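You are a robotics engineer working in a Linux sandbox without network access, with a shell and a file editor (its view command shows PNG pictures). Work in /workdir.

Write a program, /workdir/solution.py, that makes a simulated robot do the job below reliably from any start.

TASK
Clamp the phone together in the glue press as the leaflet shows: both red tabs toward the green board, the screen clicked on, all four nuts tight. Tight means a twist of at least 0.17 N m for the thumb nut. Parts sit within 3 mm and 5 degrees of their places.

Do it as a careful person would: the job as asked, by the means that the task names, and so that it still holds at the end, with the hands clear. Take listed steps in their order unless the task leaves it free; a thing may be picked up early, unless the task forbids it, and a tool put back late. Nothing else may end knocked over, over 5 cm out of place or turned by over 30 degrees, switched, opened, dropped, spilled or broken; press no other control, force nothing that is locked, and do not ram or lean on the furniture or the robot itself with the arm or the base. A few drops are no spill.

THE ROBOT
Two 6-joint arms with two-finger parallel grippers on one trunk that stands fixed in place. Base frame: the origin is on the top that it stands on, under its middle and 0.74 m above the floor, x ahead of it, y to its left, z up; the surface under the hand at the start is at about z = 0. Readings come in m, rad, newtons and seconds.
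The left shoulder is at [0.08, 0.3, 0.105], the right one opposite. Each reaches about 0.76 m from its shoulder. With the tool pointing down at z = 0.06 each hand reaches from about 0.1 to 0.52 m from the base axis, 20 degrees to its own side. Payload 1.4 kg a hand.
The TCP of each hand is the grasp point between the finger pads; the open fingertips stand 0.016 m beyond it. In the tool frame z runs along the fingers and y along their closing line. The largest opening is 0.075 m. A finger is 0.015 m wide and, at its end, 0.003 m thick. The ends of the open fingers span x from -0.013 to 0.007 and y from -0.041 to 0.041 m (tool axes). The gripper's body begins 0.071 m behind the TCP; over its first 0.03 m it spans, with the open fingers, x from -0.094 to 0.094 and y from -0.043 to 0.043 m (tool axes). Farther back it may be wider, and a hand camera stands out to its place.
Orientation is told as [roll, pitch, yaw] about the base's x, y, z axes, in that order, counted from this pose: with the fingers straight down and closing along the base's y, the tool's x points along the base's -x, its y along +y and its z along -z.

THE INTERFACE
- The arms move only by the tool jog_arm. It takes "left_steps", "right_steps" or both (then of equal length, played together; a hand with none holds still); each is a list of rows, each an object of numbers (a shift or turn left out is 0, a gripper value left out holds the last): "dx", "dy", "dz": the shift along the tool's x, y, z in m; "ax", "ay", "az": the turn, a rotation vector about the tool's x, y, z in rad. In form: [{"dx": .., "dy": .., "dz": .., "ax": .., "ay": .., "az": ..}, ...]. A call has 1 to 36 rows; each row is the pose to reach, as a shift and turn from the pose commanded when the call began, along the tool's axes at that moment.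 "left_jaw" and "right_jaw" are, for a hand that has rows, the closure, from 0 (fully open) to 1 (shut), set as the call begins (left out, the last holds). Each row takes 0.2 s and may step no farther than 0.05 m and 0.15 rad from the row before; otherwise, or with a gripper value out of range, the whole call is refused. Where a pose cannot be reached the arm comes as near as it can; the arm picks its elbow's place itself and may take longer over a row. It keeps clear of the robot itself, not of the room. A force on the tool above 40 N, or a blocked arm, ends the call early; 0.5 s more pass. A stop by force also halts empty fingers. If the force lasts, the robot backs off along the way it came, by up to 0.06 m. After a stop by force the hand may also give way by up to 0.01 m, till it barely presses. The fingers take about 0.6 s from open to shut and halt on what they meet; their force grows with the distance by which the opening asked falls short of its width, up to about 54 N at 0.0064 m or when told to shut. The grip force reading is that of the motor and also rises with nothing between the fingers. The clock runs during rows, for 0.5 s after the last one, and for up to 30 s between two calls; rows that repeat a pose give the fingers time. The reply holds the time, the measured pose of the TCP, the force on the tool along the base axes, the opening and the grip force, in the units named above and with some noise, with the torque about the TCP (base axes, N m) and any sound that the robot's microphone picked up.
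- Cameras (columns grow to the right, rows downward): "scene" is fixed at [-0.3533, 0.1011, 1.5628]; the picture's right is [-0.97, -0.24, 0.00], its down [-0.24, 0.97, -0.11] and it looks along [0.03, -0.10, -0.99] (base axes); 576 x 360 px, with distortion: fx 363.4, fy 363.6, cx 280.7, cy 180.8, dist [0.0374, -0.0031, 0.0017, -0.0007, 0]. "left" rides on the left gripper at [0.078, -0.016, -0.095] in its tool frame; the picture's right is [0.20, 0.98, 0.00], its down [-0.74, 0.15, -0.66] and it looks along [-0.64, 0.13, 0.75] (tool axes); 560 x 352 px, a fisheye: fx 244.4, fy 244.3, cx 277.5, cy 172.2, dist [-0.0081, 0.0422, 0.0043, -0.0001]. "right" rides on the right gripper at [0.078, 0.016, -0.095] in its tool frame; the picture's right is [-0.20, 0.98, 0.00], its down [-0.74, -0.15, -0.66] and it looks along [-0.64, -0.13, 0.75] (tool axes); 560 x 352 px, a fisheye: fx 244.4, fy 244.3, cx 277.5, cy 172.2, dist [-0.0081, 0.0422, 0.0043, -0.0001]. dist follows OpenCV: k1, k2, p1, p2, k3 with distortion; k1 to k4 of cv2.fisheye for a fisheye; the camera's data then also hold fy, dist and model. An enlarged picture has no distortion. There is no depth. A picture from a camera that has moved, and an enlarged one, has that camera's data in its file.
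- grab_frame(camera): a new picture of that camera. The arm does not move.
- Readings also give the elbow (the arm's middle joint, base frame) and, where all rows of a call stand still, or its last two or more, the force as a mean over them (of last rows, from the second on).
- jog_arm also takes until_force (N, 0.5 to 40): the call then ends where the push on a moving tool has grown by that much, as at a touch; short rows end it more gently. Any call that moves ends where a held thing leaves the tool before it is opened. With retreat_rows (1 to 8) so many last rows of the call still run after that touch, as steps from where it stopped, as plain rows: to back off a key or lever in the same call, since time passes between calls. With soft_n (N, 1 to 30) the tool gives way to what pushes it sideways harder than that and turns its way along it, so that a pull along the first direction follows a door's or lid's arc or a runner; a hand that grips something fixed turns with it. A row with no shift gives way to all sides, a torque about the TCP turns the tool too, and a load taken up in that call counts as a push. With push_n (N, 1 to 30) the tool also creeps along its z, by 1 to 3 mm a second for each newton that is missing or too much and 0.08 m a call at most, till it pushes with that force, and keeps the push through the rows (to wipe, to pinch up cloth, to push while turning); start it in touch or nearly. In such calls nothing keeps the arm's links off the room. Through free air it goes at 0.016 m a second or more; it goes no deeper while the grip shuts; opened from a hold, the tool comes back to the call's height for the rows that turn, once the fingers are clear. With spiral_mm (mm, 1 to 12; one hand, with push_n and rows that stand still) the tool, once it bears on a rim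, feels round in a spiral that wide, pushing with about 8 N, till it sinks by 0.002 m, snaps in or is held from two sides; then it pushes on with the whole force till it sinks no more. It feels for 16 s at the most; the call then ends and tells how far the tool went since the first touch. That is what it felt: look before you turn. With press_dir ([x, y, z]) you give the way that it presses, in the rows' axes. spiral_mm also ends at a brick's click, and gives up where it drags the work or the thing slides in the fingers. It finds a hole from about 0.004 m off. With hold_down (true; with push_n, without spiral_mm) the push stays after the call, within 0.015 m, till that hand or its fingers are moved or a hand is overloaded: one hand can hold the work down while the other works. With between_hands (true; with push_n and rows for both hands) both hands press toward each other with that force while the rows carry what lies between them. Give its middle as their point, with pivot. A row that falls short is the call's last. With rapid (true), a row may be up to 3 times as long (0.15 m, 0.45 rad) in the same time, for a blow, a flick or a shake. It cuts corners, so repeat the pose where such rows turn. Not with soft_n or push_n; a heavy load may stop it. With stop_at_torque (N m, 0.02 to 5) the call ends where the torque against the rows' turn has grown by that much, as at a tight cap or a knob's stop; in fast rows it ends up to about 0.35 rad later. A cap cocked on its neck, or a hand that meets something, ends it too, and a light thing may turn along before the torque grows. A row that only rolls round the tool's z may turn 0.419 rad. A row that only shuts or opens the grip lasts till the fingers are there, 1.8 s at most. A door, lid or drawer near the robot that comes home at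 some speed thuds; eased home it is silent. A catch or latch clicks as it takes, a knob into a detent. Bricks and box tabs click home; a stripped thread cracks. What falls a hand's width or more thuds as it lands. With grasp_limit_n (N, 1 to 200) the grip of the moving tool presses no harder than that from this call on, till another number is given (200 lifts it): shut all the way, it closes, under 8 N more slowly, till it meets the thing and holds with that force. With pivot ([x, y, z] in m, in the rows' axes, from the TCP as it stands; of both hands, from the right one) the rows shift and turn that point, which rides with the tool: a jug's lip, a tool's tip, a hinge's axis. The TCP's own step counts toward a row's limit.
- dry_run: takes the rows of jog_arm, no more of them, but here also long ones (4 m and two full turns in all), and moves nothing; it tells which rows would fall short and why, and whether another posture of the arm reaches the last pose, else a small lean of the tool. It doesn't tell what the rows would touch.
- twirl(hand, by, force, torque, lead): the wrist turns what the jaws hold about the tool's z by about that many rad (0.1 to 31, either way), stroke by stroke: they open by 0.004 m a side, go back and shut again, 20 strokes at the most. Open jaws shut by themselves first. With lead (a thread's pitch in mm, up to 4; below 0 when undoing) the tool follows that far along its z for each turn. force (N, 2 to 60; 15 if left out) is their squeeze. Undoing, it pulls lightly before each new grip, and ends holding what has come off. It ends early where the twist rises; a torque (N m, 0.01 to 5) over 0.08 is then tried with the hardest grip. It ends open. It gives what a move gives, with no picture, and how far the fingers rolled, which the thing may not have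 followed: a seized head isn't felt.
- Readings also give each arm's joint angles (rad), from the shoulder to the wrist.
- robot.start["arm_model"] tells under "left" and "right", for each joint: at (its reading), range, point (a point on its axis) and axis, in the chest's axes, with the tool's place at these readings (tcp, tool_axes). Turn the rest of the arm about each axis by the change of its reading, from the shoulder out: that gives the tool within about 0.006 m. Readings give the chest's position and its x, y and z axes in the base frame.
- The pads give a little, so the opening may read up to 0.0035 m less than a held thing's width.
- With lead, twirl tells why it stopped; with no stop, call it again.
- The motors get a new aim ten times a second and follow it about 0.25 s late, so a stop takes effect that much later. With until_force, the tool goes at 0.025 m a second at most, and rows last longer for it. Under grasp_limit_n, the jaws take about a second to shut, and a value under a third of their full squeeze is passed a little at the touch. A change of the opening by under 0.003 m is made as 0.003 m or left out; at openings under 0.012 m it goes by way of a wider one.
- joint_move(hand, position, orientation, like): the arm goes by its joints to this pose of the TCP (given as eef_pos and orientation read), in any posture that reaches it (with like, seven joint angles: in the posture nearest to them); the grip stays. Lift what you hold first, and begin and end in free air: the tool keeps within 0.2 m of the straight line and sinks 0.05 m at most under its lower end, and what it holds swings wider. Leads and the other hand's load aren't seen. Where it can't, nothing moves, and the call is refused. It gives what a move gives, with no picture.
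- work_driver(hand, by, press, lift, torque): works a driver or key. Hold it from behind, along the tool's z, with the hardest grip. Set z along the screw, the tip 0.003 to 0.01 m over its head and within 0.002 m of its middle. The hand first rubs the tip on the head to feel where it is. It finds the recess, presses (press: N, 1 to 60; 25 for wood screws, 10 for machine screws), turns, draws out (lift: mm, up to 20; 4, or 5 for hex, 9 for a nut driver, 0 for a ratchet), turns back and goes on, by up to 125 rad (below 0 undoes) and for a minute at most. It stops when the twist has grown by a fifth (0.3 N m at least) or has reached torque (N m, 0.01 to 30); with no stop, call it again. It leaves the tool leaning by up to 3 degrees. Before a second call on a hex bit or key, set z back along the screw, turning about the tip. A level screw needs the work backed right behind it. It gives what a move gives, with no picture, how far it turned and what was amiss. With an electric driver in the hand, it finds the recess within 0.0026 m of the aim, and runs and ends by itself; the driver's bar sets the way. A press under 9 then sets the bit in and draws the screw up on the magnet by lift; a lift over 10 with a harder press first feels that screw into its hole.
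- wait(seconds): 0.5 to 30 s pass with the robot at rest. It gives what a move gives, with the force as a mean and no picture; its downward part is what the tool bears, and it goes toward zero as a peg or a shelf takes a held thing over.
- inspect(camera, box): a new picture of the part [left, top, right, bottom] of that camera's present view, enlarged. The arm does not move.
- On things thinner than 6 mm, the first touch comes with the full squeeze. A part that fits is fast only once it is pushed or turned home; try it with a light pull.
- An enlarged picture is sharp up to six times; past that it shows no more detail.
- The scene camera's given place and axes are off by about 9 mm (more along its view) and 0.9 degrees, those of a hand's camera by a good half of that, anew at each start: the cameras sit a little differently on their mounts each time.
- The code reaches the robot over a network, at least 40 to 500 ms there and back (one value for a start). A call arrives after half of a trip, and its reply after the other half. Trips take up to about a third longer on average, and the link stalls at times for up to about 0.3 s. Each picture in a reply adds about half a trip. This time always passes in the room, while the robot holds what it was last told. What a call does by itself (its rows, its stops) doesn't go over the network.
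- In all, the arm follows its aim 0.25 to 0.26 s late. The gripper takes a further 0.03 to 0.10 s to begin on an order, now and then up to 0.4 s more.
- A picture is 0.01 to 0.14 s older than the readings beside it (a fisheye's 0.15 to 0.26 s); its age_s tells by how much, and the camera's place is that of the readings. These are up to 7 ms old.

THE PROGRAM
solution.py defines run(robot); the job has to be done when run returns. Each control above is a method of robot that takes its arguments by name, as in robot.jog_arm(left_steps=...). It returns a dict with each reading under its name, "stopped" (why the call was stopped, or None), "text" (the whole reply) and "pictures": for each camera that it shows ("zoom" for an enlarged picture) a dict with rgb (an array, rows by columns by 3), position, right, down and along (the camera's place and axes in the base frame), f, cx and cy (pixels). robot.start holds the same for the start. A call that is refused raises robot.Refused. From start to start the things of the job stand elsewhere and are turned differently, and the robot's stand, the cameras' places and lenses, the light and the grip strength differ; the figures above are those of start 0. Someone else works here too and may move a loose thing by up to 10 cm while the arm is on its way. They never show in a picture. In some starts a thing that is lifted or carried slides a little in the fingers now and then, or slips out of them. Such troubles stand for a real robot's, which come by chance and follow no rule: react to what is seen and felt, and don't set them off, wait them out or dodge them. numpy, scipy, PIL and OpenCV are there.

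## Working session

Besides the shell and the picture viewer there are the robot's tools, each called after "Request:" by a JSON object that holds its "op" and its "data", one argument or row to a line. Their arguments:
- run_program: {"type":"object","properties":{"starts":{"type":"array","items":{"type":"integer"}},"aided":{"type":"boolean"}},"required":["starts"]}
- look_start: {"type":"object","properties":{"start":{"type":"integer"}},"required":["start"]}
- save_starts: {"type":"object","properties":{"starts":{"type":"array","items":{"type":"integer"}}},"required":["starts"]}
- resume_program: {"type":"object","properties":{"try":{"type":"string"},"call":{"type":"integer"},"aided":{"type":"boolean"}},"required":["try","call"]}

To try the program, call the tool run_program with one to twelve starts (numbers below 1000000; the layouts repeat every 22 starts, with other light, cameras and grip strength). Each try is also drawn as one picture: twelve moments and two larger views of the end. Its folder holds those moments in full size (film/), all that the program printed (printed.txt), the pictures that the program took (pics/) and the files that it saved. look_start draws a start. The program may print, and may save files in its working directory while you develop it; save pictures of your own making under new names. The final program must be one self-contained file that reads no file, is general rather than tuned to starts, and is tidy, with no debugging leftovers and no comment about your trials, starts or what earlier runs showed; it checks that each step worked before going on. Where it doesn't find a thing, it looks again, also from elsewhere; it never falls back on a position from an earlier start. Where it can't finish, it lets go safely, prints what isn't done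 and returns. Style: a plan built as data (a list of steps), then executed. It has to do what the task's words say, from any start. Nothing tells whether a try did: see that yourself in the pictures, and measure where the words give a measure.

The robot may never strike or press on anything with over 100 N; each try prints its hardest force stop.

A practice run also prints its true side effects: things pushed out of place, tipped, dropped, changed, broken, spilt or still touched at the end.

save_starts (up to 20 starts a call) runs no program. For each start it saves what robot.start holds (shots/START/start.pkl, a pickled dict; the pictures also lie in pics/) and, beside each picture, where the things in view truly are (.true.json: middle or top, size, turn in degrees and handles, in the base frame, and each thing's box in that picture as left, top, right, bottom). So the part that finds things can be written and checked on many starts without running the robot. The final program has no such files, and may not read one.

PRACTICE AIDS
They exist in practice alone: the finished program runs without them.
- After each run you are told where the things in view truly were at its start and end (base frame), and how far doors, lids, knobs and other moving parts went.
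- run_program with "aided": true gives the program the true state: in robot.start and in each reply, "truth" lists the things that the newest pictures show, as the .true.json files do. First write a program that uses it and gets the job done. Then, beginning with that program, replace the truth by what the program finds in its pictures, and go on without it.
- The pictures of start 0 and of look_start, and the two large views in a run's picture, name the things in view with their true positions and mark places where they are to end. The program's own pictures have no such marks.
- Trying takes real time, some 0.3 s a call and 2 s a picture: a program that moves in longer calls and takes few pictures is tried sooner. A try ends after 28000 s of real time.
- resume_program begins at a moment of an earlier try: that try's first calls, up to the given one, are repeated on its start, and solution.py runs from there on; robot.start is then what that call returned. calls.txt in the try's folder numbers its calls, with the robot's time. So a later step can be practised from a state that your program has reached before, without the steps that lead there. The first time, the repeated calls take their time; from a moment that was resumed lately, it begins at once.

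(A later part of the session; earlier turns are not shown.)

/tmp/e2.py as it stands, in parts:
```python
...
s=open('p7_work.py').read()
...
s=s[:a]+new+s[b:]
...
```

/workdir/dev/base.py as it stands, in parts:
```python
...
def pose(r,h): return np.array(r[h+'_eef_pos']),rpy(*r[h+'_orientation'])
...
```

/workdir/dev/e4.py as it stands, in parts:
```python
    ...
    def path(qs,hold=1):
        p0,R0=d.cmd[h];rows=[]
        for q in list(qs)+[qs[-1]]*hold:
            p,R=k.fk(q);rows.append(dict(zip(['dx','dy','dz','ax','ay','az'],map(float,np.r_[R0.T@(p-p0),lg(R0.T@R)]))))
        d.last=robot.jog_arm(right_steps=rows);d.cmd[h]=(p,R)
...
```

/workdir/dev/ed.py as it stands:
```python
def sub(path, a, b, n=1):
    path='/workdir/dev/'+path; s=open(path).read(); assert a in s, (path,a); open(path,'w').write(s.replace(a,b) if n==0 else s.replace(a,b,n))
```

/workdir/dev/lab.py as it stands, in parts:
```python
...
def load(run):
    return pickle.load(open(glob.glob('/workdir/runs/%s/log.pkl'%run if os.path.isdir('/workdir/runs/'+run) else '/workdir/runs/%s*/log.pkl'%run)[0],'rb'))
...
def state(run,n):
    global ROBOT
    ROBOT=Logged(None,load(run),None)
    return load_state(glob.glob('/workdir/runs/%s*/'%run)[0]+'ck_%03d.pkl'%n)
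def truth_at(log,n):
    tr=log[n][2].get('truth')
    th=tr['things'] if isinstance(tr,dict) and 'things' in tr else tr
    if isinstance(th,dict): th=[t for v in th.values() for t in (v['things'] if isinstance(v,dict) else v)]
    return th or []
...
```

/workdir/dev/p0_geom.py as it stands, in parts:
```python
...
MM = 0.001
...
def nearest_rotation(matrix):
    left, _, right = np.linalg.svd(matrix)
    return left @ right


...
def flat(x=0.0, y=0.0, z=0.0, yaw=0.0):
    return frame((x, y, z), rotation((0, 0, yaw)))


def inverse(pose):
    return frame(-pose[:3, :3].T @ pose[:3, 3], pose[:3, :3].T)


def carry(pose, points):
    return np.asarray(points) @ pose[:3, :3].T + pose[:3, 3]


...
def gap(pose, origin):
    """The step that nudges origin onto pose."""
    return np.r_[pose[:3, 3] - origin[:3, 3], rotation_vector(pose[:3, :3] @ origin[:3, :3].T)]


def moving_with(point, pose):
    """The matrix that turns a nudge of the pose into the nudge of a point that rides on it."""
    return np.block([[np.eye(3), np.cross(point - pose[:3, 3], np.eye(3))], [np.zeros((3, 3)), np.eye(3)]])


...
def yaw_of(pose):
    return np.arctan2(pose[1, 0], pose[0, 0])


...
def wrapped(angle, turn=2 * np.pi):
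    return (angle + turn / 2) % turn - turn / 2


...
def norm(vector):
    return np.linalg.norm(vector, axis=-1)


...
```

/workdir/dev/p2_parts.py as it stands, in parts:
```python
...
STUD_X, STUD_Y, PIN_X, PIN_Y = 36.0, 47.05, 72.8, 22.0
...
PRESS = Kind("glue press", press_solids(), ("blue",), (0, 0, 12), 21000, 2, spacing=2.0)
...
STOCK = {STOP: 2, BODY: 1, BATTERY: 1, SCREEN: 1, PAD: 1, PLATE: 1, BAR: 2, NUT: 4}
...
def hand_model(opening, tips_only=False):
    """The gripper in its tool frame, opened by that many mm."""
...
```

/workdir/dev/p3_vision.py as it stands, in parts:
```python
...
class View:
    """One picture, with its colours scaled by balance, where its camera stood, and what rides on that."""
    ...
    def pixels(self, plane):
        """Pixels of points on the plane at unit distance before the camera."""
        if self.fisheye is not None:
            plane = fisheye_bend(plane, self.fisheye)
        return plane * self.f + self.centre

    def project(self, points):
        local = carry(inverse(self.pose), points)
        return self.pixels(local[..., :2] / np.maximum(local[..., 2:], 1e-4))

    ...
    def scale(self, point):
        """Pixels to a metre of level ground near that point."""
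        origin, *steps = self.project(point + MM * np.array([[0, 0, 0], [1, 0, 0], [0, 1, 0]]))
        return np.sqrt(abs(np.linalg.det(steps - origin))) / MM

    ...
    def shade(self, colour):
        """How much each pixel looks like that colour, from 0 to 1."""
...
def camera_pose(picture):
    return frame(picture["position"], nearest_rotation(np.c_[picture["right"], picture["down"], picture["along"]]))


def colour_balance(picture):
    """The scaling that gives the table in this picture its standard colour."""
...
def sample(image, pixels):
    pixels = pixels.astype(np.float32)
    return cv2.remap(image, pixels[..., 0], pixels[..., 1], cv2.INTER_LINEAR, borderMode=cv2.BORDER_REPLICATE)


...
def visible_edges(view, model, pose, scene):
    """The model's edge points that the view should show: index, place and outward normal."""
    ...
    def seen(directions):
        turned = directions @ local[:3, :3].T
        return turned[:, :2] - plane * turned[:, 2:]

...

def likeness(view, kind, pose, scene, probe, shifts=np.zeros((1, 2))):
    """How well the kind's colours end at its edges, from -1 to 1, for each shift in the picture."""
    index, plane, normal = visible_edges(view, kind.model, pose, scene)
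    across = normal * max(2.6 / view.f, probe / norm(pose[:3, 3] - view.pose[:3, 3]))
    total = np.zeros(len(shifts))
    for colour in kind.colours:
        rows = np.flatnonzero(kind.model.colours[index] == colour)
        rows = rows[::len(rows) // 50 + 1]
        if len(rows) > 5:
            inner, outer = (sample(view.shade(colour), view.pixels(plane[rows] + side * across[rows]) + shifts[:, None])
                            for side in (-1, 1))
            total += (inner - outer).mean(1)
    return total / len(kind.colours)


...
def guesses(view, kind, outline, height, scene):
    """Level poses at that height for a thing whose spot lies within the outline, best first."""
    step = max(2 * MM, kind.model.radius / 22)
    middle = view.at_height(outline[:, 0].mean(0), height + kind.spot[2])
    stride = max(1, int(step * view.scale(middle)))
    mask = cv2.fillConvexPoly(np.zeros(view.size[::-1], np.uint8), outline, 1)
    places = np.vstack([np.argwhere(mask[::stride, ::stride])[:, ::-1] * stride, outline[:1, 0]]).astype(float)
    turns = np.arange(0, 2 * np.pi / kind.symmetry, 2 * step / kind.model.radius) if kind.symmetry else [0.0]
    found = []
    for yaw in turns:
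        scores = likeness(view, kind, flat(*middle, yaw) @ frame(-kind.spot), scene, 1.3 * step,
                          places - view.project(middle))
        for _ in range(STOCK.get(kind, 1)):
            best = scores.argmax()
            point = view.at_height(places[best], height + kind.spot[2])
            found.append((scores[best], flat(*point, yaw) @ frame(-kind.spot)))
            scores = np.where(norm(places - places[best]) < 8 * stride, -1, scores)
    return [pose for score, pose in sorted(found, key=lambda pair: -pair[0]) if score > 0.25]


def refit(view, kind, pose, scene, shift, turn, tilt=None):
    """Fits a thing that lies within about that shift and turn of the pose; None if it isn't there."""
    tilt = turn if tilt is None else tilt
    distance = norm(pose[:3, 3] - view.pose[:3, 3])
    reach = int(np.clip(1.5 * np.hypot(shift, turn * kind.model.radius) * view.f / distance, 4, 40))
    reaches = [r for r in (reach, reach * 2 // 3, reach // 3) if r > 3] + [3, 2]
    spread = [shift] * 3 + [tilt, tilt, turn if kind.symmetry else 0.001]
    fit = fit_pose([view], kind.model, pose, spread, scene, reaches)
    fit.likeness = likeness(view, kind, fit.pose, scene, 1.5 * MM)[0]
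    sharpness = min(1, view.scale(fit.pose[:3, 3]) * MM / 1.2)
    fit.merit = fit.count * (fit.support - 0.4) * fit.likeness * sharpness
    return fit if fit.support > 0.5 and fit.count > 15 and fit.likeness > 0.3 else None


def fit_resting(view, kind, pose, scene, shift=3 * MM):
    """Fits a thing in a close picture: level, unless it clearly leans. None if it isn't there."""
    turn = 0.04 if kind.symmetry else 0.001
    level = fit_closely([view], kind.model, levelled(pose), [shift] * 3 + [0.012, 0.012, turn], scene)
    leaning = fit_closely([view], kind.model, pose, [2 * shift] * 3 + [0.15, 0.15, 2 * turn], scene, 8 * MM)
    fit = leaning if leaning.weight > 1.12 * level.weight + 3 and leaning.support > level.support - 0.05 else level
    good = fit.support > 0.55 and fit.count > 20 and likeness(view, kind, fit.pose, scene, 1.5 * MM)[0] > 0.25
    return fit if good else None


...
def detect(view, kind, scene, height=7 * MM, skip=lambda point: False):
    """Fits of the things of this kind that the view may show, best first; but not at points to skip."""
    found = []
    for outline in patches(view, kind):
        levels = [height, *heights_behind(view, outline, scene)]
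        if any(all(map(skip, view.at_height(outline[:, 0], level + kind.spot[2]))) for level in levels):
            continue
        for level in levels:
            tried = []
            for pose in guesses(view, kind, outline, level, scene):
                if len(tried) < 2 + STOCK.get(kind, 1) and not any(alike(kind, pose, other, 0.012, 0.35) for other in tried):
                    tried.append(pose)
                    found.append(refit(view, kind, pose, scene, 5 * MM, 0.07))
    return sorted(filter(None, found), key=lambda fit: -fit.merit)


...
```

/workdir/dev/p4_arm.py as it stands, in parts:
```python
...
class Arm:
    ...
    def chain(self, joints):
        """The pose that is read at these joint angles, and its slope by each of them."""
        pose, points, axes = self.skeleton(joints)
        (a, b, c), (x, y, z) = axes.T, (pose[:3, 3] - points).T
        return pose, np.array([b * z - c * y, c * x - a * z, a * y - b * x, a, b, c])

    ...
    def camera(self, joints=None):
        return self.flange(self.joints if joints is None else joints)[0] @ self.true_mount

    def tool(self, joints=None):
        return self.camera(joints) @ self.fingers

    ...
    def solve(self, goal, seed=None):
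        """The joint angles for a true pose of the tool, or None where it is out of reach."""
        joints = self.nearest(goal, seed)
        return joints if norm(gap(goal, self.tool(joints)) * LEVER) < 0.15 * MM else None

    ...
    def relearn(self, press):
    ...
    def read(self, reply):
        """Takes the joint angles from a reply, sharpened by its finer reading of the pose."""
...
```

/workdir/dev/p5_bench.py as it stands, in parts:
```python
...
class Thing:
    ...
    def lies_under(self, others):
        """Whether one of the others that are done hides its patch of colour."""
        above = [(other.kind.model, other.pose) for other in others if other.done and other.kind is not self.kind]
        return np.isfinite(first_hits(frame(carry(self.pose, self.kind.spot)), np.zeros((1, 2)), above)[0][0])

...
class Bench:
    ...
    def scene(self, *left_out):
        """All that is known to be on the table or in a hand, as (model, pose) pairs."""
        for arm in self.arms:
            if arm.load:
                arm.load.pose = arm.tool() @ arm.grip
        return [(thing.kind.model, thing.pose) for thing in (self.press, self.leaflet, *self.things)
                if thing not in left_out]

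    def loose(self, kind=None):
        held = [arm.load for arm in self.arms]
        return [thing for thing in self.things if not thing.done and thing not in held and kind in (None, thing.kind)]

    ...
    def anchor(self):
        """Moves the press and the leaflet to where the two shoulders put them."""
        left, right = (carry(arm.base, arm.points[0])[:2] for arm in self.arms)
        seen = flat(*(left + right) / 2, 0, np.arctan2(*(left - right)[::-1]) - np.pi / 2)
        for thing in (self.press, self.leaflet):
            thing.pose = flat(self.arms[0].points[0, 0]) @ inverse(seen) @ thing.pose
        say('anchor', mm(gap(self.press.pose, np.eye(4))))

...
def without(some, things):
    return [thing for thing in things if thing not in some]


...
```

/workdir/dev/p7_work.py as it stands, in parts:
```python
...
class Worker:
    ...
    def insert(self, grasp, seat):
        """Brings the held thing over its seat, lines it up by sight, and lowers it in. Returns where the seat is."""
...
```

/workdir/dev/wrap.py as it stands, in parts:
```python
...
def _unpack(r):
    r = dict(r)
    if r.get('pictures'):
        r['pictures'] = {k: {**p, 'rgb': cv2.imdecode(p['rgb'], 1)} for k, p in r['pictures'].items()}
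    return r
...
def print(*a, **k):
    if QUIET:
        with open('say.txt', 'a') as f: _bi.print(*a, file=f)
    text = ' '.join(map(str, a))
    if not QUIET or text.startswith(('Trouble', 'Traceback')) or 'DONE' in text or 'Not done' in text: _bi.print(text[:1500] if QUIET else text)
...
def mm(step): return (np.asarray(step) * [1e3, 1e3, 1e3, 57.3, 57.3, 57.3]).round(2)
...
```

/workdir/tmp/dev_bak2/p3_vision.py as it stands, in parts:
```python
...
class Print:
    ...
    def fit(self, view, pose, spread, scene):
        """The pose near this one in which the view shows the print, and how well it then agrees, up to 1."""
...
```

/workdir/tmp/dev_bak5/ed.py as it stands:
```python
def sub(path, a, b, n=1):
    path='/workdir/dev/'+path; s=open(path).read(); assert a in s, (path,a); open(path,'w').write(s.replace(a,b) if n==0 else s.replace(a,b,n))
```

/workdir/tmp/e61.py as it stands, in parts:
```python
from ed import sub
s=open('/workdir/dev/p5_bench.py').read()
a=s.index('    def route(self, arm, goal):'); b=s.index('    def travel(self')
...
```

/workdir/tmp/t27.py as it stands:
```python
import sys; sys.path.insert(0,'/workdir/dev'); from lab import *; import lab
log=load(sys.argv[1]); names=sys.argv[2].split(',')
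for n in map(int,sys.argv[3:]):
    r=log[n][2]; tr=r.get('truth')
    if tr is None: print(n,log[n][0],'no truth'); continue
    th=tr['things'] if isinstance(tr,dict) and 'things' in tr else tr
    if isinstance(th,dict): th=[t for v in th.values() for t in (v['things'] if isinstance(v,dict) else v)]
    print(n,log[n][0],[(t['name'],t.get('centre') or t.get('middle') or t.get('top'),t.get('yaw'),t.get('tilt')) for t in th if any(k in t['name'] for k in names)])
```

```bash
cd /workdir; cat > tmp/t67.py <<'E'
import sys; sys.path.insert(0,'/workdir/dev'); from lab import *; import lab
lab.say=lambda *a:None
def parts(view,kind,pose,scene,probe=1.5*MM):
    index, plane, normal = visible_edges(view, kind.model, pose, scene)
    across = normal * max(2.6 / view.f, probe / norm(pose[:3, 3] - view.pose[:3, 3])); out=[]
    for colour in kind.colours:
        rows = np.flatnonzero(kind.model.colours[index] == colour)
        if len(rows)>5:
            i,o=(sample(view.shade(colour), view.pixels(plane[rows] + side * across[rows])[None]) for side in (-1, 1)); out.append((i-o).mean())
        else: out.append(0)
    return out
out=[]
for run in sys.argv[1:]:
    log=load(run); cks=sorted(int(f.split('ck_')[1][:-4]) for f in glob.glob('runs/%s/ck_*'%run))
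    for ck,nx in list(zip(cks,cks[1:]))[:9]:
        w,plan=state(run,ck); b=w.bench
        n=next(k for k in range(ck+1,nx) if log[k][0]=='grab_frame')
        arm=b.arms[log[n][1]['camera']=='right']; arm.read(next(log[k][2] for k in range(n-1,0,-1) if 't' in log[k][2]))
        v=View(lab._unpack(log[n][2])['pictures'][arm.hand],arm.camera(),arm.balance,[(hand_model(round(arm.opening/MM)),arm.fingers)])
        done=[t for t in b.things if t.done]; buried=[t for t in done if t.lies_under(done)]; scene=b.scene(*b.loose()); tr=truth_at(log,n)
        for kind in STOCK:
            if sum(t.kind is kind for t in done)>=STOCK[kind]: continue
            for f in detect(v,kind,scene,skip=functools.partial(b.explained,without(buried,done),kind)):
                if f.merit<8: continue
                c=carry(f.pose,kind.model.middle); d=min([norm(np.array(t['centre'])[:2]-c[:2]) for t in tr if NAMES.get(t['name']) is kind],default=1)
                out.append((run,n,kind.name,d,f.merit,f.support,f.likeness,parts(v,kind,f.pose,scene),c))
pickle.dump(out,open('tmp/claims_%s.pkl'%sys.argv[1],'wb'))
E
(python tmp/t67.py 024_start36 024_start17 024_start18 024_start23 024_start24 024_start26 &  python tmp/t67.py 024_start30 024_start33 024_start34 024_start35 024_start44; wait) ; cat > tmp/t68.py <<'E'
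import pickle,glob,numpy as np
out=sum((pickle.load(open(f,'rb')) for f in glob.glob('tmp/claims_*.pkl')),[])
for k in sorted({o[2] for o in out}):
    good=[o for o in out if o[2]==k and o[3]<.02]; bad=[o for o in out if o[2]==k and o[3]>=.02]
    print(k,len(good),len(bad),'good first-colour pct',np.percentile([o[7][0] for o in good],[0,5,25,50]).round(2),'support',np.percentile([o[5] for o in good],[0,5,25,50]).round(2))
    for o in sorted(bad,key=lambda o:-o[4])[:10]: print('    ',o[0],o[1],'d %.0f merit %.0f sup %.2f like %.2f'%(o[3]*1e3,o[4],o[5],o[6]),np.round(o[7],2),(o[8]*1e3).round())
E
python tmp/t68.py
```

```text
Traceback (most recent call last):
  File "/workdir/tmp/t67.py", line 17, in <module>
    n=next(k for k in range(ck+1,nx) if log[k][0]=='grab_frame')
StopIteration
Traceback (most recent call last):
  File "/workdir/tmp/t67.py", line 17, in <module>
    n=next(k for k in range(ck+1,nx) if log[k][0]=='grab_frame')
StopIteration
```

```bash
cd /workdir; sed -i "s/n=next(k for k in range(ck+1,nx) if log\[k\]\[0\]=='grab_frame')/n=next((k for k in range(ck+1,nx) if log[k][0]=='grab_frame'),None)\n        if n is None: continue/" tmp/t67.py; (python tmp/t67.py 024_start36 024_start17 024_start18 024_start23 024_start24 024_start26 &  python tmp/t67.py 024_start30 024_start33 024_start34 024_start35 024_start44; wait) ; python tmp/t68.py
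```

```text
battery 21 5 good first-colour pct [0.77 0.78 0.85 0.92] support [0.73 0.86 0.92 0.95]
     024_start18 79 d 22 merit 16 sup 0.73 like 0.61 [0.87 0.34] [288. 215.   8.]
     024_start18 102 d 59 merit 15 sup 0.71 like 0.50 [0.98 0.  ] [329. 219.  13.]
     024_start30 79 d 21 merit 12 sup 0.65 like 0.51 [0.86 0.17] [153. 177.  12.]
     024_start34 106 d 43 merit 12 sup 0.85 like 0.52 [1.   0.05] [212. 218.   7.]
     024_start34 106 d 44 merit 11 sup 0.84 like 0.52 [1.   0.05] [211. 220.   8.]
clamp bar 112 94 good first-colour pct [0.36 0.6  0.72 0.85] support [0.58 0.64 0.71 0.93]
     024_start18 203 d 33 merit 81 sup 0.99 like 0.97 [0.98] [ 458. -251.   13.]
     024_start26 275 d 27 merit 54 sup 0.86 like 0.88 [0.9] [ 400. -194.   15.]
     024_start18 179 d 36 merit 52 sup 0.96 like 0.85 [0.85] [ 461. -251.   12.]
     024_start34 217 d 26 merit 47 sup 0.84 like 0.85 [0.84] [ 423. -339.   13.]
     024_start44 217 d 29 merit 42 sup 0.93 like 1.00 [1.] [ 463. -265.   13.]
     024_start30 395 d 23 merit 35 sup 0.75 like 0.79 [0.78] [ 344. -261.   -3.]
     024_start18 228 d 32 merit 34 sup 0.85 like 0.92 [0.93] [ 458. -253.   11.]
     024_start34 217 d 45 merit 33 sup 0.79 like 0.81 [0.81] [ 419. -358.   13.]
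     024_start18 203 d 39 merit 32 sup 0.80 like 0.85 [0.87] [ 468. -268.   13.]
     024_start26 275 d 57 merit 32 sup 0.82 like 0.85 [0.85] [ 393. -224.   14.]
end stop 44 5 good first-colour pct [0.45 0.49 0.79 0.91] support [0.56 0.61 0.87 0.98]
     024_start18 35 d 28 merit 109 sup 1.00 like 0.97 [0.96] [ 441. -139.   12.]
     024_start18 57 d 26 merit 74 sup 1.00 like 0.95 [0.98] [439.  93.  16.]
     024_start18 57 d 26 merit 74 sup 1.00 like 0.95 [0.98] [439.  93.  16.]
     024_start35 34 d 24 merit 11 sup 0.69 like 0.40 [0.42] [392. 100.  11.]
     024_start17 34 d 34 merit 8 sup 0.68 like 0.72 [0.71] [405. -12.  22.]
pad 14 1 good first-colour pct [0.76 0.91 1.   1.  ] support [0.87 0.92 0.99 1.  ]
     024_start18 179 d 32 merit 145 sup 1.00 like 1.00 [1.] [ 266. -353.   15.]
phone body 12 7 good first-colour pct [0.66 0.67 0.71 0.82] support [0.65 0.66 0.81 0.88]
     024_start44 88 d 76 merit 63 sup 0.80 like 0.67 [0.88 0.5 ] [240.  45.  16.]
     024_start23 79 d 75 merit 52 sup 0.74 like 0.64 [0.83 0.43] [121. 101.  18.]
     024_start34 83 d 80 merit 49 sup 0.73 like 0.71 [0.9  0.49] [220.  29.  17.]
     024_start18 79 d 79 merit 43 sup 0.70 like 0.65 [0.82 0.46] [206.  56.  15.]
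     024_start24 82 d 80 merit 40 sup 0.73 like 0.67 [0.93 0.42] [227.  82.  18.]
     024_start36 94 d 80 merit 18 sup 0.58 like 0.43 [0.67 0.2 ] [253. 185.  15.]
     024_start26 90 d 78 merit 10 sup 0.57 like 0.35 [0.52 0.15] [257. 240.  12.]
pressure plate 46 194 good first-colour pct [0.   0.62 0.98 1.  ] support [0.75 0.92 0.99 0.99]
     024_start18 203 d 31 merit 168 sup 1.00 like 0.98 [1.   0.96] [ 348. -309.   23.]
     024_start18 203 d 31 merit 168 sup 1.00 like 0.98 [1.   0.96] [ 348. -309.   23.]
     024_start18 179 d 32 merit 148 sup 0.99 like 0.97 [0.99 0.95] [ 348. -309.   23.]
     024_start18 179 d 32 merit 148 sup 0.99 like 0.97 [0.99 0.95] [ 348. -309.   23.]
     024_start18 179 d 32 merit 148 sup 0.99 like 0.96 [0.99 0.95] [ 348. -309.   23.]
     024_start44 34 d 302 merit 35 sup 0.93 like 0.72 [0.44 1.  ] [533. -56.  36.]
     024_start44 34 d 295 merit 31 sup 0.83 like 0.72 [0.45 1.  ] [529. -62.  42.]
     024_start44 34 d 294 merit 28 sup 0.82 like 0.69 [0.39 1.  ] [529. -63.  42.]
     024_start17 72 d 321 merit 21 sup 0.83 like 0.52 [0.05 1.  ] [480. -29.  51.]
     024_start34 61 d 222 merit 21 sup 0.78 like 0.64 [0.3  0.98] [ 503. -170.   43.]
screen 58 5 good first-colour pct [0.41 0.72 0.81 0.88] support [0.51 0.56 0.64 0.93]
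     024_start33 160 d 21 merit 17 sup 0.57 like 0.64 [0.9 0.4] [253. 226.  13.]
     024_start18 148 d 26 merit 15 sup 0.60 like 0.52 [0.72 0.28] [265. 175.  13.]
     024_start33 109 d 23 merit 12 sup 0.58 like 0.52 [0.72 0.35] [250. 225.  11.]
     024_start34 83 d 126 merit 10 sup 0.65 like 0.61 [0.62 0.6 ] [283. 238.   0.]
     024_start35 150 d 22 merit 9 sup 0.52 like 0.60 [0.86 0.35] [354. 317.  16.]
thumb nut 88 9 good first-colour pct [0.51 0.72 0.9  0.97] support [0.78 0.81 0.89 0.94]
     024_start18 102 d 21 merit 31 sup 0.94 like 0.93 [0.93] [378.  47.   4.]
     024_start18 35 d 21 merit 27 sup 0.89 like 0.97 [0.97] [424. -45.  10.]
     024_start18 57 d 24 merit 26 sup 0.98 like 0.73 [0.73] [297.  41.  10.]
     024_start18 148 d 25 merit 18 sup 0.84 like 0.97 [0.97] [372.  52.  10.]
     024_start18 57 d 25 merit 17 sup 1.00 like 0.98 [0.98] [389.  42.  12.]
     024_start34 34 d 22 merit 11 sup 0.82 like 0.69 [0.68] [497. 195.  13.]
     024_start36 34 d 27 merit 11 sup 0.76 like 0.64 [0.64] [ 368. -111.   23.]
     024_start44 243 d 21 merit 11 sup 0.82 like 0.67 [0.66] [ 166. -152.   15.]
     024_start35 82 d 27 merit 9 sup 0.82 like 0.71 [0.73] [153. 162.  16.]
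```

```bash
cd /workdir; cat > tmp/t69.py <<'E'
import pickle,glob,numpy as np
out=sum((pickle.load(open(f,'rb')) for f in glob.glob('tmp/claims_*.pkl')),[])
P=[o for o in out if o[2]=='pressure plate']
bad=[o for o in P if o[3]>=.04]; good=[o for o in P if o[3]<.04]
print('bad first',np.histogram([o[7][0] for o in bad],np.arange(-.1,1.11,.1))[0]); print('good',np.histogram([o[7][0] for o in good],np.arange(-.1,1.11,.1))[0])
for o in bad:
    if o[8][0]<.46 or o[7][0]>.45: print(o[0],o[1],'d %.0f merit %.0f sup %.2f like %.2f'%(o[3]*1e3,o[4],o[5],o[6]),np.round(o[7],2),(o[8]*1e3).round())
for o in good:
    if o[7][0]<.8: print('good',o[0],o[1],'d %.0f merit %.0f sup %.2f like %.2f'%(o[3]*1e3,o[4],o[5],o[6]),np.round(o[7],2),(o[8]*1e3).round())
E
python tmp/t69.py; for r in runs/024_*; do echo $r $(grep -h anchor $r/say.txt | cut -d' ' -f4-) $(python tmp/t27.py ${r#runs/} "glue,base" 0 | cut -c1-100); done
```

```text
bad first [24 96 38 10 10  4  1  0  0  0  0  0]
good [ 0  1  0  0  0  0  2  0  1  0 38  9]
024_start36 116 d 276 merit 15 sup 0.80 like 0.52 [0.37 0.69] [275. -26.  33.]
024_start36 116 d 292 merit 13 sup 0.77 like 0.37 [0.24 0.5 ] [271.  -9.  46.]
024_start17 72 d 298 merit 13 sup 0.76 like 0.45 [-0.09  1.  ] [458. -44.  81.]
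024_start26 112 d 269 merit 11 sup 0.72 like 0.36 [0.01 0.69] [305. 127.  45.]
024_start26 112 d 256 merit 11 sup 0.70 like 0.37 [-0.    0.74] [305. 114.  34.]
024_start26 112 d 280 merit 9 sup 0.70 like 0.36 [0.04 0.69] [304. 138.  56.]
024_start30 56 d 145 merit 8 sup 0.80 like 0.36 [0.   0.74] [309. -85.  19.]
024_start33 228 d 200 merit 13 sup 0.77 like 0.55 [0.1  0.99] [454. -84.  78.]
024_start33 228 d 201 merit 11 sup 0.73 like 0.52 [0.04 0.98] [457. -85.  76.]
024_start33 228 d 165 merit 10 sup 0.83 like 0.50 [0.04 0.98] [ 452. -147.   82.]
024_start33 228 d 150 merit 9 sup 0.71 like 0.55 [0.1 1. ] [ 435. -144.   93.]
024_start33 228 d 152 merit 8 sup 0.70 like 0.57 [0.14 1.  ] [ 436. -144.   93.]
024_start33 228 d 166 merit 8 sup 0.71 like 0.56 [0.12 1.  ] [ 453. -145.   79.]
024_start34 217 d 130 merit 15 sup 0.77 like 0.53 [0.08 0.98] [ 438. -273.   90.]
024_start34 217 d 142 merit 14 sup 0.77 like 0.53 [0.07 0.98] [ 451. -264.   79.]
024_start34 217 d 133 merit 11 sup 0.69 like 0.48 [0.12 0.84] [ 433. -324.   95.]
024_start44 34 d 295 merit 31 sup 0.83 like 0.72 [0.45 1.  ] [529. -62.  42.]
024_start44 217 d 190 merit 9 sup 0.83 like 0.69 [0.47 0.92] [ 537. -278.   43.]
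024_start44 217 d 191 merit 8 sup 0.76 like 0.68 [0.51 0.86] [ 537. -280.   41.]
good 024_start24 150 d 1 merit 38 sup 0.91 like 0.87 [0.77 0.98] [163.  19.  17.]
good 024_start24 208 d 3 merit 124 sup 1.00 like 0.75 [0.57 0.93] [163.  15.  20.]
good 024_start24 208 d 3 merit 123 sup 0.99 like 0.75 [0.57 0.93] [163.  15.  20.]
good 024_start26 58 d 5 merit 9 sup 1.00 like 0.50 [0.   0.99] [ 288. -140.   22.]
runs/024_start17 anchor [259.58 8.78 0. 0. 0. -91.75] 0 start []
runs/024_start18 anchor [285.8 -80.19 0. 0. 0. -87.76] 0 start []
runs/024_start23 anchor [271.87 -89.02 0. 0. 0. -89.58] 0 start []
runs/024_start24 anchor [263.45 -45.62 0. 0. 0. -90.98] 0 start []
runs/024_start26 anchor [270.18 113.39 0. 0. 0. -89.38] 0 start []
runs/024_start29 anchor [ 342.72 177.23 0. 0. 0. -134.21] 0 start []
runs/024_start30 anchor [272.55 -44.42 0. 0. 0. -90.94] 0 start []
runs/024_start33 anchor [261.04 16.01 0. 0. 0. -87.85] 0 start []
runs/024_start34 anchor [262.59 -94.11 0. 0. 0. -91.87] 0 start []
runs/024_start35 anchor [278.8 59.56 0. 0. 0. -90.39] 0 start []
runs/024_start36 anchor [275.34 9.28 0. 0. 0. -90.17] 0 start []
runs/024_start44 anchor [267.43 -88.14 0. 0. 0. -89.78] 0 start []
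```

```bash
cd /workdir; cat > tmp/t70.py <<'E'
import sys; sys.path.insert(0,'/workdir/dev'); from lab import *; import lab
lab.say=lambda *a:None
out={}
for run in sys.argv[1:]:
    log=load(run); cks=sorted(int(f.split('ck_')[1][:-4]) for f in glob.glob('runs/%s/ck_*'%run))
    if len(cks)<10: continue
    for n in range(len(log)-1,0,-1):
        if isinstance(log[n][2],str): continue
        s=[np.array(t['centre']) for t in truth_at(log,n) if t['name']=='thumb nut' and t['centre'][2]>.05]
        if len(s)==4: break
    else: continue
    w,plan=state(run,cks[0]); b=w.bench; c=np.mean(s,0)
    loc=carry(inverse(flat(*c[:2],0,yaw_of(b.press.pose))),s); want=np.sign(loc[:,:2])*[STUD_X*MM,STUD_Y*MM]
    dy=np.mean(wrapped(np.arctan2(loc[:,1],loc[:,0])-np.arctan2(want[:,1],want[:,0])))
    P=flat(*c[:2],0,yaw_of(b.press.pose)+dy); out[run]=P
    txt='%s anchor err %s'%(run,mm(gap(b.press.pose,P))[[0,1,5]].round(1))
    for arm in b.arms:
        d=np.array([mm(gap(P@inverse(b.press.pose)@arm.tool(q),arm.chain(q)[0])) for q,_,_ in arm.sightings])
        txt+='  %s true-read %s sd %s'%(arm.hand[0],d.mean(0)[:3].round(),d.std(0)[:3].round())
    print(txt)
pickle.dump(out,open('tmp/true_press.pkl','wb'))
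E
python tmp/t70.py $(ls runs | grep 024_)
```

```text
024_start17 anchor err [-5.4 -1.2 -1.7]  l true-read [ 3. -5. -0.] sd [4. 4. 4.]  r true-read [  9. -14.  -7.] sd [4. 2. 4.]
024_start18 anchor err [20.8  9.8  2.2]  l true-read [-2.  3. -4.] sd [1. 1. 1.]  r true-read [-8. 11.  5.] sd [2. 6. 3.]
024_start23 anchor err [6.9 1.  0.4]  l true-read [ 0.  0. -3.] sd [1. 1. 1.]  r true-read [-2.  3. -0.] sd [1. 2. 2.]
024_start24 anchor err [-1.6 -5.6 -1. ]  l true-read [-1.  1. -2.] sd [1. 1. 0.]  r true-read [ 4. -6. -6.] sd [2. 1. 3.]
024_start26 anchor err [5.2 3.4 0.6]  l true-read [-2. -2. -0.] sd [2. 2. 1.]  r true-read [-3. -4. -4.] sd [2. 5. 1.]
024_start30 anchor err [ 7.6 -4.4 -0.9]  l true-read [-5. -5. -1.] sd [2. 2. 2.]  r true-read [ 1. -2. -3.] sd [2. 1. 2.]
024_start33 anchor err [-4.   6.   2.2]  l true-read [  9.  18. -13.] sd [5. 3. 5.]  r true-read [-3.  3. -1.] sd [2. 2. 2.]
024_start34 anchor err [-2.4 -4.1 -1.9]  l true-read [-4. -5.  0.] sd [1. 1. 1.]  r true-read [  1. -11.  -5.] sd [2. 3. 3.]
024_start35 anchor err [13.8 -0.4 -0.4]  l true-read [-4. -5.  3.] sd [1. 2. 3.]  r true-read [-4. -0. -2.] sd [1. 1. 1.]
024_start36 anchor err [10.3 -0.7 -0.2]  l true-read [-5. -3. -1.] sd [2. 1. 2.]  r true-read [-2. -0. -2.] sd [1. 3. 1.]
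024_start44 anchor err [2.4 1.9 0.2]  l true-read [ 2.  4. -7.] sd [1. 1. 1.]  r true-read [-2.  1. -1.] sd [1. 0. 1.]
```

```bash
cd /workdir; cat > tmp/t71.py <<'E'
import sys; sys.path.insert(0,'/workdir/dev'); from lab import *; import lab
lab.say=lambda *a:None
TP=pickle.load(open('tmp/true_press.pkl','rb'))
def normal_of(self,press):
    normal=np.diag(self.spread**-2.0)
    for joints, relative, weight in self.sightings:
        flange, slopes = self.flange(joints); camera = flange @ self.true_mount; seen = camera @ relative
        slopes = moving_with(seen[:3, 3], flange) @ slopes
        slopes = np.hstack([slopes, slopes * (joints - self.home), moving_with(seen[:3, 3], self.base), moving_with(seen[:3, 3], camera) @ np.kron(np.eye(2), camera[:3, :3])])
        miss = gap(press, seen); weight = weight / max(1, miss @ weight @ miss / 20); normal=normal+slopes.T@weight@slopes
    return normal
res={}
for run,P in TP.items():
    cks=sorted(int(f.split('ck_')[1][:-4]) for f in glob.glob('runs/%s/ck_*'%run))
    for var in ('now','tcp','mix','bayes'):
        w,plan=state(run,cks[0]); b=w.bench
        if var in('tcp','mix'):
            A=[];B=[];Wt=[]
            for arm in b.arms:
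                A+=[carry(arm.base,arm.points[0])[:2],np.mean([arm.tool(q)[:2,3] for q,_,_ in arm.sightings],0)]
                B+=[arm.points[0,:2],np.mean([arm.chain(q)[0][:2,3] for q,_,_ in arm.sightings],0)]; Wt+=[.2 if var=='tcp' else 1,1]
            A,B,Wt=np.array(A),np.array(B),np.array(Wt)[:,None]/np.sum(Wt); a,c=(A*Wt).sum(0),(B*Wt).sum(0)
            Rm=nearest_rotation(((B-c)*Wt).T@(A-a)); T=flat(*c,0,yaw_of(Rm))@flat(*-a); b.press.pose=T@b.press.pose
        if var=='bayes':
            for it in range(2):
                H=np.zeros((3,3));g=np.zeros(3);ix=[12,13,17]
                for arm in b.arms:
                    arm.spread[ix]=1; arm.relearn(b.press.pose); Wm=np.linalg.inv(np.linalg.inv(normal_of(arm,b.press.pose))[np.ix_(ix,ix)]); H+=Wm; g+=Wm@arm.errors[ix]
                x=np.linalg.solve(H,g); b.press.pose=inverse(flat(*x[:2],0,x[2]))@b.press.pose
        res.setdefault(var,[]).append(mm(gap(b.press.pose,P))[[0,1,5]])
for var,r in res.items(): r=np.array(r); print(var,'rms',np.sqrt((r**2).mean(0)).round(1),'max',np.abs(r).max(0).round(1),'mean',r.mean(0).round(1))
E
python tmp/t71.py
```

```text
now rms [9.1 4.5 1.3] max [20.8  9.8  2.2] mean [ 4.9  0.5 -0. ]
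tcp rms [3.9 4.1 0.9] max [7.1 7.3 1.9] mean [ 1.4  0.7 -0. ]
mix rms [5.8 2.1 0.9] max [12.1  4.5  1.7] mean [ 2.7  0.6 -0. ]
bayes rms [9.2 4.2 1.3] max [21.3  9.2  2.2] mean [ 4.8  0.3 -0.1]
```

```bash
cd /workdir; cat > tmp/e62.py <<'E'
from ed import sub
sub('p5_bench.py','''        """Moves the press and the leaflet to where the two shoulders put them."""
        left, right = (carry(arm.base, arm.points[0])[:2] for arm in self.arms)
        seen = flat(*(left + right) / 2, 0, np.arctan2(*(left - right)[::-1]) - np.pi / 2)
        for thing in (self.press, self.leaflet):
            thing.pose = flat(self.arms[0].points[0, 0]) @ inverse(seen) @ thing.pose
''','''        """Moves the press and the leaflet so that, on the whole, the shoulders and the hands are where they are read."""
        shoulders = [(carry(arm.base, arm.points[0]), arm.points[0]) for arm in self.arms]
        hands = [(arm.tool(joints)[:3, 3], arm.chain(joints)[0][:3, 3]) for arm in self.arms for joints, _ in arm.first_views]
        seen, read = np.array(shoulders * 4 + hands)[..., :2].swapaxes(0, 1)
        turn = nearest_rotation((read - read.mean(0)).T @ (seen - seen.mean(0)))
        for thing in (self.press, self.leaflet):
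            thing.pose = flat(*read.mean(0), 0, yaw_of(turn)) @ flat(*-seen.mean(0)) @ thing.pose
''')
sub('p3_vision.py','''def likeness(view, kind, pose, scene, probe, shifts=np.zeros((1, 2))):
    """How well the kind's colours end at its edges, from -1 to 1, for each shift in the picture."""
''','''def likeness(view, kind, pose, scene, probe=1.5 * MM, shifts=np.zeros((1, 2))):
    """How well each of the kind's colours ends at its edges, from -1 to 1, for each shift in the picture."""
''')
sub('p3_vision.py','''    total = np.zeros(len(shifts))
    for colour in kind.colours:
''','''    contrast = np.zeros((len(kind.colours), len(shifts)))
    for k, colour in enumerate(kind.colours):
''')
sub('p3_vision.py','''            total += (inner - outer).mean(1)
    return total / len(kind.colours)
''','''            contrast[k] = (inner - outer).mean(1)
    return contrast
''')
sub('p3_vision.py','''                          places - view.project(middle))
''','''                          places - view.project(middle)).mean(0)
''')
sub('p3_vision.py','''    fit.likeness = likeness(view, kind, fit.pose, scene, 1.5 * MM)[0]
    sharpness = min(1, view.scale(fit.pose[:3, 3]) * MM / 1.2)
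    fit.merit = fit.count * (fit.support - 0.4) * fit.likeness * sharpness
    return fit if fit.support > 0.5 and fit.count > 15 and fit.likeness > 0.3 else None
''','''    fit.contrast = likeness(view, kind, fit.pose, scene)[:, 0]
    sharpness = min(1, view.scale(fit.pose[:3, 3]) * MM / 1.2)
    fit.merit = fit.count * (fit.support - 0.4) * fit.contrast.mean() * sharpness
    return fit if fit.support > 0.5 and fit.count > 15 and fit.contrast.mean() > 0.3 else None
''')
sub('p3_vision.py','''likeness(view, kind, fit.pose, scene, 1.5 * MM)[0] > 0.25''','''likeness(view, kind, fit.pose, scene).mean() > 0.25''')
sub('p3_vision.py','''    return sorted(filter(None, found), key=lambda fit: -fit.merit)''','''    return sorted((fit for fit in found if fit and fit.contrast[0] > 0.44), key=lambda fit: -fit.merit)''')
E
PYTHONPATH=dev python tmp/e62.py; grep -n "likeness" dev/p*.py; cat > tmp/t72.py <<'E'
import sys; sys.path.insert(0,'/workdir/dev'); from lab import *; import lab
lab.say=lambda *a:None
class R: pass
for f in sorted(glob.glob('tmp/st_*.pkl'))+sorted(glob.glob('shots/*/start.pkl')):
    st=pickle.load(open(f,'rb')); st=st[0] if isinstance(st,tuple) else st
    pic=st['pictures']['scene']; v=View(pic,camera_pose(pic),colour_balance(pic)); fits=detect(v,PRESS,(),0)
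    print(f.split('/')[1][-12:],[(round(x.merit),round(x.contrast[0],2)) for x in fits[:1]],end='; ')
TP=pickle.load(open('tmp/true_press.pkl','rb'))
E
python tmp/t72.py; for r in 44 26; do grep -B8 -A3 "did not get down\|does not sit in the fingers" runs/024_start$r/say.txt | cut -c1-170; done
```

```text
dev/p3_vision.py:239:def likeness(view, kind, pose, scene, probe=1.5 * MM, shifts=np.zeros((1, 2))):
dev/p3_vision.py:276:        scores = likeness(view, kind, flat(*middle, yaw) @ frame(-kind.spot), scene, 1.3 * step,
dev/p3_vision.py:294:    fit.contrast = likeness(view, kind, fit.pose, scene)[:, 0]
dev/p3_vision.py:306:    good = fit.support > 0.55 and fit.count > 20 and likeness(view, kind, fit.pose, scene).mean() > 0.25
_start13.pkl [(32, np.float64(0.75))]
_start15.pkl [(16, np.float64(0.64))]
_start19.pkl [(6, np.float64(0.63))]
2_start3.pkl [(38, np.float64(0.74))]
2_start4.pkl [(32, np.float64(0.78))]
2_start6.pkl [(18, np.float64(0.87))]
2_start7.pkl [(9, np.float64(0.54))]
2_start9.pkl [(24, np.float64(0.9))]
3_start0.pkl [(40, np.float64(0.8))]
3_start1.pkl [(19, np.float64(0.84))]
_start10.pkl [(48, np.float64(0.81))]
_start11.pkl [(35, np.float64(0.78))]
_start12.pkl [(19, np.float64(0.88))]
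_start14.pkl [(27, np.float64(0.72))]
_start16.pkl [(20, np.float64(0.79))]
_start17.pkl [(25, np.float64(0.71))]
_start19.pkl [(6, np.float64(0.63))]
3_start5.pkl [(38, np.float64(0.81))]
3_start6.pkl [(18, np.float64(0.87))]
3_start7.pkl [(9, np.float64(0.54))]
_start17.pkl [(25, np.float64(0.71))]
_start18.pkl [(39, np.float64(0.75))]
_start23.pkl [(21, np.float64(0.86))]
_start24.pkl [(38, np.float64(0.76))]
_start26.pkl [(30, np.float64(0.77))]
_start29.pkl [(7, np.float64(0.56))]
_start30.pkl [(32, np.float64(0.75))]
_start33.pkl [(29, np.float64(0.77))]
_start34.pkl [(32, np.float64(0.77))]
_start35.pkl [(28, np.float64(0.74))]
_start36.pkl [(31, np.float64(0.79))]
_start44.pkl [(28, np.float64(0.77))]
0 [(40, np.float64(0.8))]
1 [(19, np.float64(0.84))]
10 [(48, np.float64(0.81))]
11 [(35, np.float64(0.78))]
12 [(19, np.float64(0.88))]
13 [(32, np.float64(0.75))]
14 [(27, np.float64(0.72))]
15 [(16, np.float64(0.64))]
16 [(20, np.float64(0.79))]
17 [(25, np.float64(0.71))]
18 [(39, np.float64(0.75))]
19 [(6, np.float64(0.63))]
2 [(35, np.float64(0.81))]
22 [(34, np.float64(0.76))]
25 [(19, np.float64(0.72))]
3 [(38, np.float64(0.74))]
4 [(32, np.float64(0.78))]
44 [(28, np.float64(0.77))]
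5 [(38, np.float64(0.81))]
6 [(18, np.float64(0.87))]
7 [(9, np.float64(0.54))]
8 [(47, np.float64(0.81))]
9 [(24, np.float64(0.9))]
[#498 t=1214 r=2162] plan right thumb nut relay to [360.  -60.    0.    0.    0.   22.5] cost 3.25 hold [  2.87  -6.94  19.97  27.41 -18.31 109.93] open 0.0376
[#500 t=1225 r=2169] things GONE []
[#503 t=1231 r=2180]   close 0.88 95 [ 0.45 -0.59  0.4   0.71  0.15 -0.  ] at [ 91.67 184.92   1.36   0.77   0.32  -0.  ] f 931
#505 jog_arm right hand out of reach, approached as far as the arm can: row 2 (row 2: the arm would meet the robot's body; short by 0.005 m and 0.0 rad) 
[#505 t=1234 r=2182]   STOP [-1.1, -4.3, -0.6] [-0.02, 0.0, 0.01] 0.0371
#507 jog_arm right hand out of reach, approached as far as the arm can: row 1 (row 1: the arm would meet the robot's body; short by 0.005 m and 0.0 rad) 
[#507 t=1236 r=2184]   STOP [0.4, 0.6, 0.6] [-0.01, 0.01, 0.0] 0.0371
[#508 t=1236 r=2184]   down [ -0.27   2.45 -10.43   0.36   0.02   0.02] [0.3, -1.1, -0.1]
Trouble: the fingers did not get down beside the thumb nut.
[#508 t=1236 r=2184] TROUBLE
[#513 t=1242 r=2190] things GONE []
[#514 t=1242 r=2206] plan right thumb nut relay to [ 270.     60.      0.      0.      0.   -157.51] cost 2.68 hold [  6.97  -6.97  19.19  44.39 -18.39 128.92] open 0.037
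--
[#884 t=1836 r=3232]   wind 0.58 to 52.20 [0.23 0.24 0.23 0.24 0.32 0.28 0.29 0.31 0.33] drag 0.04 0.0224 53.9
[#890 t=1842 r=3244]   press 0.93 222 [-0.22  0.15 -0.25  0.07  0.12 -0.  ] f 632
[#890 t=1842 r=3244]   nut 0.95 103 z 52.4 counted 52.23
[#893 t=1849 r=3249]   down [ 3.25  0.32 -0.37  0.14  0.17 -0.07] [-0.5, -0.8, -0.9]
[#901 t=1857 r=3274]   wind 0.65 to 52.14 [0.14 0.1  0.18 0.24 0.25 0.34 0.33] drag 0.04 0.0221 53.9
[#907 t=1864 r=3285]   press 0.98 239 [ 0.46 -0.37 -0.1   0.11 -0.01 -0.16] f 547
[#907 t=1864 r=3285]   nut 0.94 102 z 52.3 counted 52.28
[#909 t=1869 r=3288]   down [ 4.52  2.73 -0.72  0.09  0.04  0.19] [-1.8, -1.7, -1.0]
Trouble: the fingers did not get down beside the thumb nut.
[#909 t=1869 r=3288] TROUBLE
[#914 t=1874 r=3295] things GONE []
[#917 t=1876 r=3299]   press 0.99 246 [ 0.37 -0.21 -0.13  0.1  -0.06 -0.16] f 529
[#275 t=628 r=1465] things 
     clamp bar      [ 400. -194.   10.   -0.   -1.   78.] merit 54 NEW 
     clamp bar      [ 354. -150.   -0.    6.    4.   78.] merit 26 NEW GONE ['clamp bar', 'clamp bar']
[#278 t=639 r=1489]   close 0.57 80 [-2.54  1.28  0.56 -0.77  0.76  0.24] at [ 397.21 -193.08   10.67   -0.23    0.19   78.25] f 571
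[#280 t=643 r=1491]   down [-0.04  0.75  1.82  0.24 -0.24 -0.37] [0.1, -0.1, 1.5]
[#281 t=644 r=1493]   grip 0.017 54.8 [-1.2   0.   -1.87  0.   -0.27  0.  ]
[#285 t=651 r=1505]   press 0.9 312 [ 0.09 -1.25  0.12 -0.07  0.18  0.01] f 530
[#285 t=651 r=1505]   load 1 0.55 67 [-5.19  0.55  1.03  0.09 -2.74 -0.48]
Trouble: the clamp bar does not sit in the fingers as it should.
[#285 t=651 r=1505] TROUBLE
[#294 t=666 r=1522] things 
     clamp bar      [ 363. -157.    6.    1.    0.   79.] merit 43 NEW GONE ['clamp bar']
[#294 t=666 r=1526] plan left clamp bar direct cost 0.81 hold [ 0.   0.  17.2  0.   0.   0. ] open 0.0318
[#297 t=680 r=1541] things GONE []
[#299 t=684 r=1546]   close 0.56 69 [ 2.6  -0.13 -0.9  -0.01  0.12 -0.43] at [272.6  -30.13  -0.9   -0.01   0.12  -0.43] f 538
[#301 t=688 r=1550]   down [ 0.39  0.88 -0.57  0.02  0.09  0.17] [0.8, 1.2, 4.2]
[#302 t=689 r=1551]   grip 0.017 55.1 [-0.56  0.    0.67  0.    0.11  0.  ]
[#306 t=694 r=1562]   press 0.92 427 [ 0.17 -0.24  0.39 -0.28 -0.    0.01] f 527
[#306 t=694 r=1563]   load 1 0.54 60 [-5.52  0.13 -1.02  0.09  0.65  0.57]
Trouble: the clamp bar does not sit in the fingers as it should.
[#306 t=694 r=1563] TROUBLE
[#315 t=709 r=1583] things GONE []
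[#315 t=709 r=1584] plan left clamp bar direct cost 0.41 hold [ 0.   0.  17.2  0.   0.   0. ] open 0.0318
--
[#846 t=1834 r=3306]   wind 1.10 to 52.33 [ 0.02 -0.02 -0.01 -0.02 -0.01 -0.01  0.03  0.03  0.01] drag 0.06 0.0223 55.4
[#852 t=1842 r=3320]   press 0.96 265 [-0.39 -0.69  0.12 -0.06 -0.09 -0.15] f 545
[#852 t=1842 r=3321]   nut 0.94 102 z 52.4 counted 52.35
[#854 t=1847 r=3324]   down [ 3.06  0.54  2.15 -0.07 -0.05  0.14] [-1.0, 0.7, 0.9]
[#864 t=1857 r=3359]   wind 1.10 to 52.18 [-0.01  0.03  0.02  0.01  0.03  0.06  0.05  0.07  0.02] drag 0.06 0.0224 55.0
[#870 t=1865 r=3371]   press 0.96 97 [ 0.29  0.21 -0.25 -0.01 -0.28  0.06] f 905
[#870 t=1865 r=3371]   nut 0.96 104 z 53.1 counted 52.34
[#872 t=1870 r=3376]   down [ 5.27  0.2   3.31 -0.28 -0.29  0.04] [-1.3, -0.4, -1.0]
Trouble: the fingers did not get down beside the thumb nut.
[#872 t=1870 r=3376] TROUBLE
[#877 t=1876 r=3382] things GONE []
[#880 t=1877 r=3386]   press 0.97 103 [ 0.44  0.36 -0.14  0.22  0.    0.15] f 876
```

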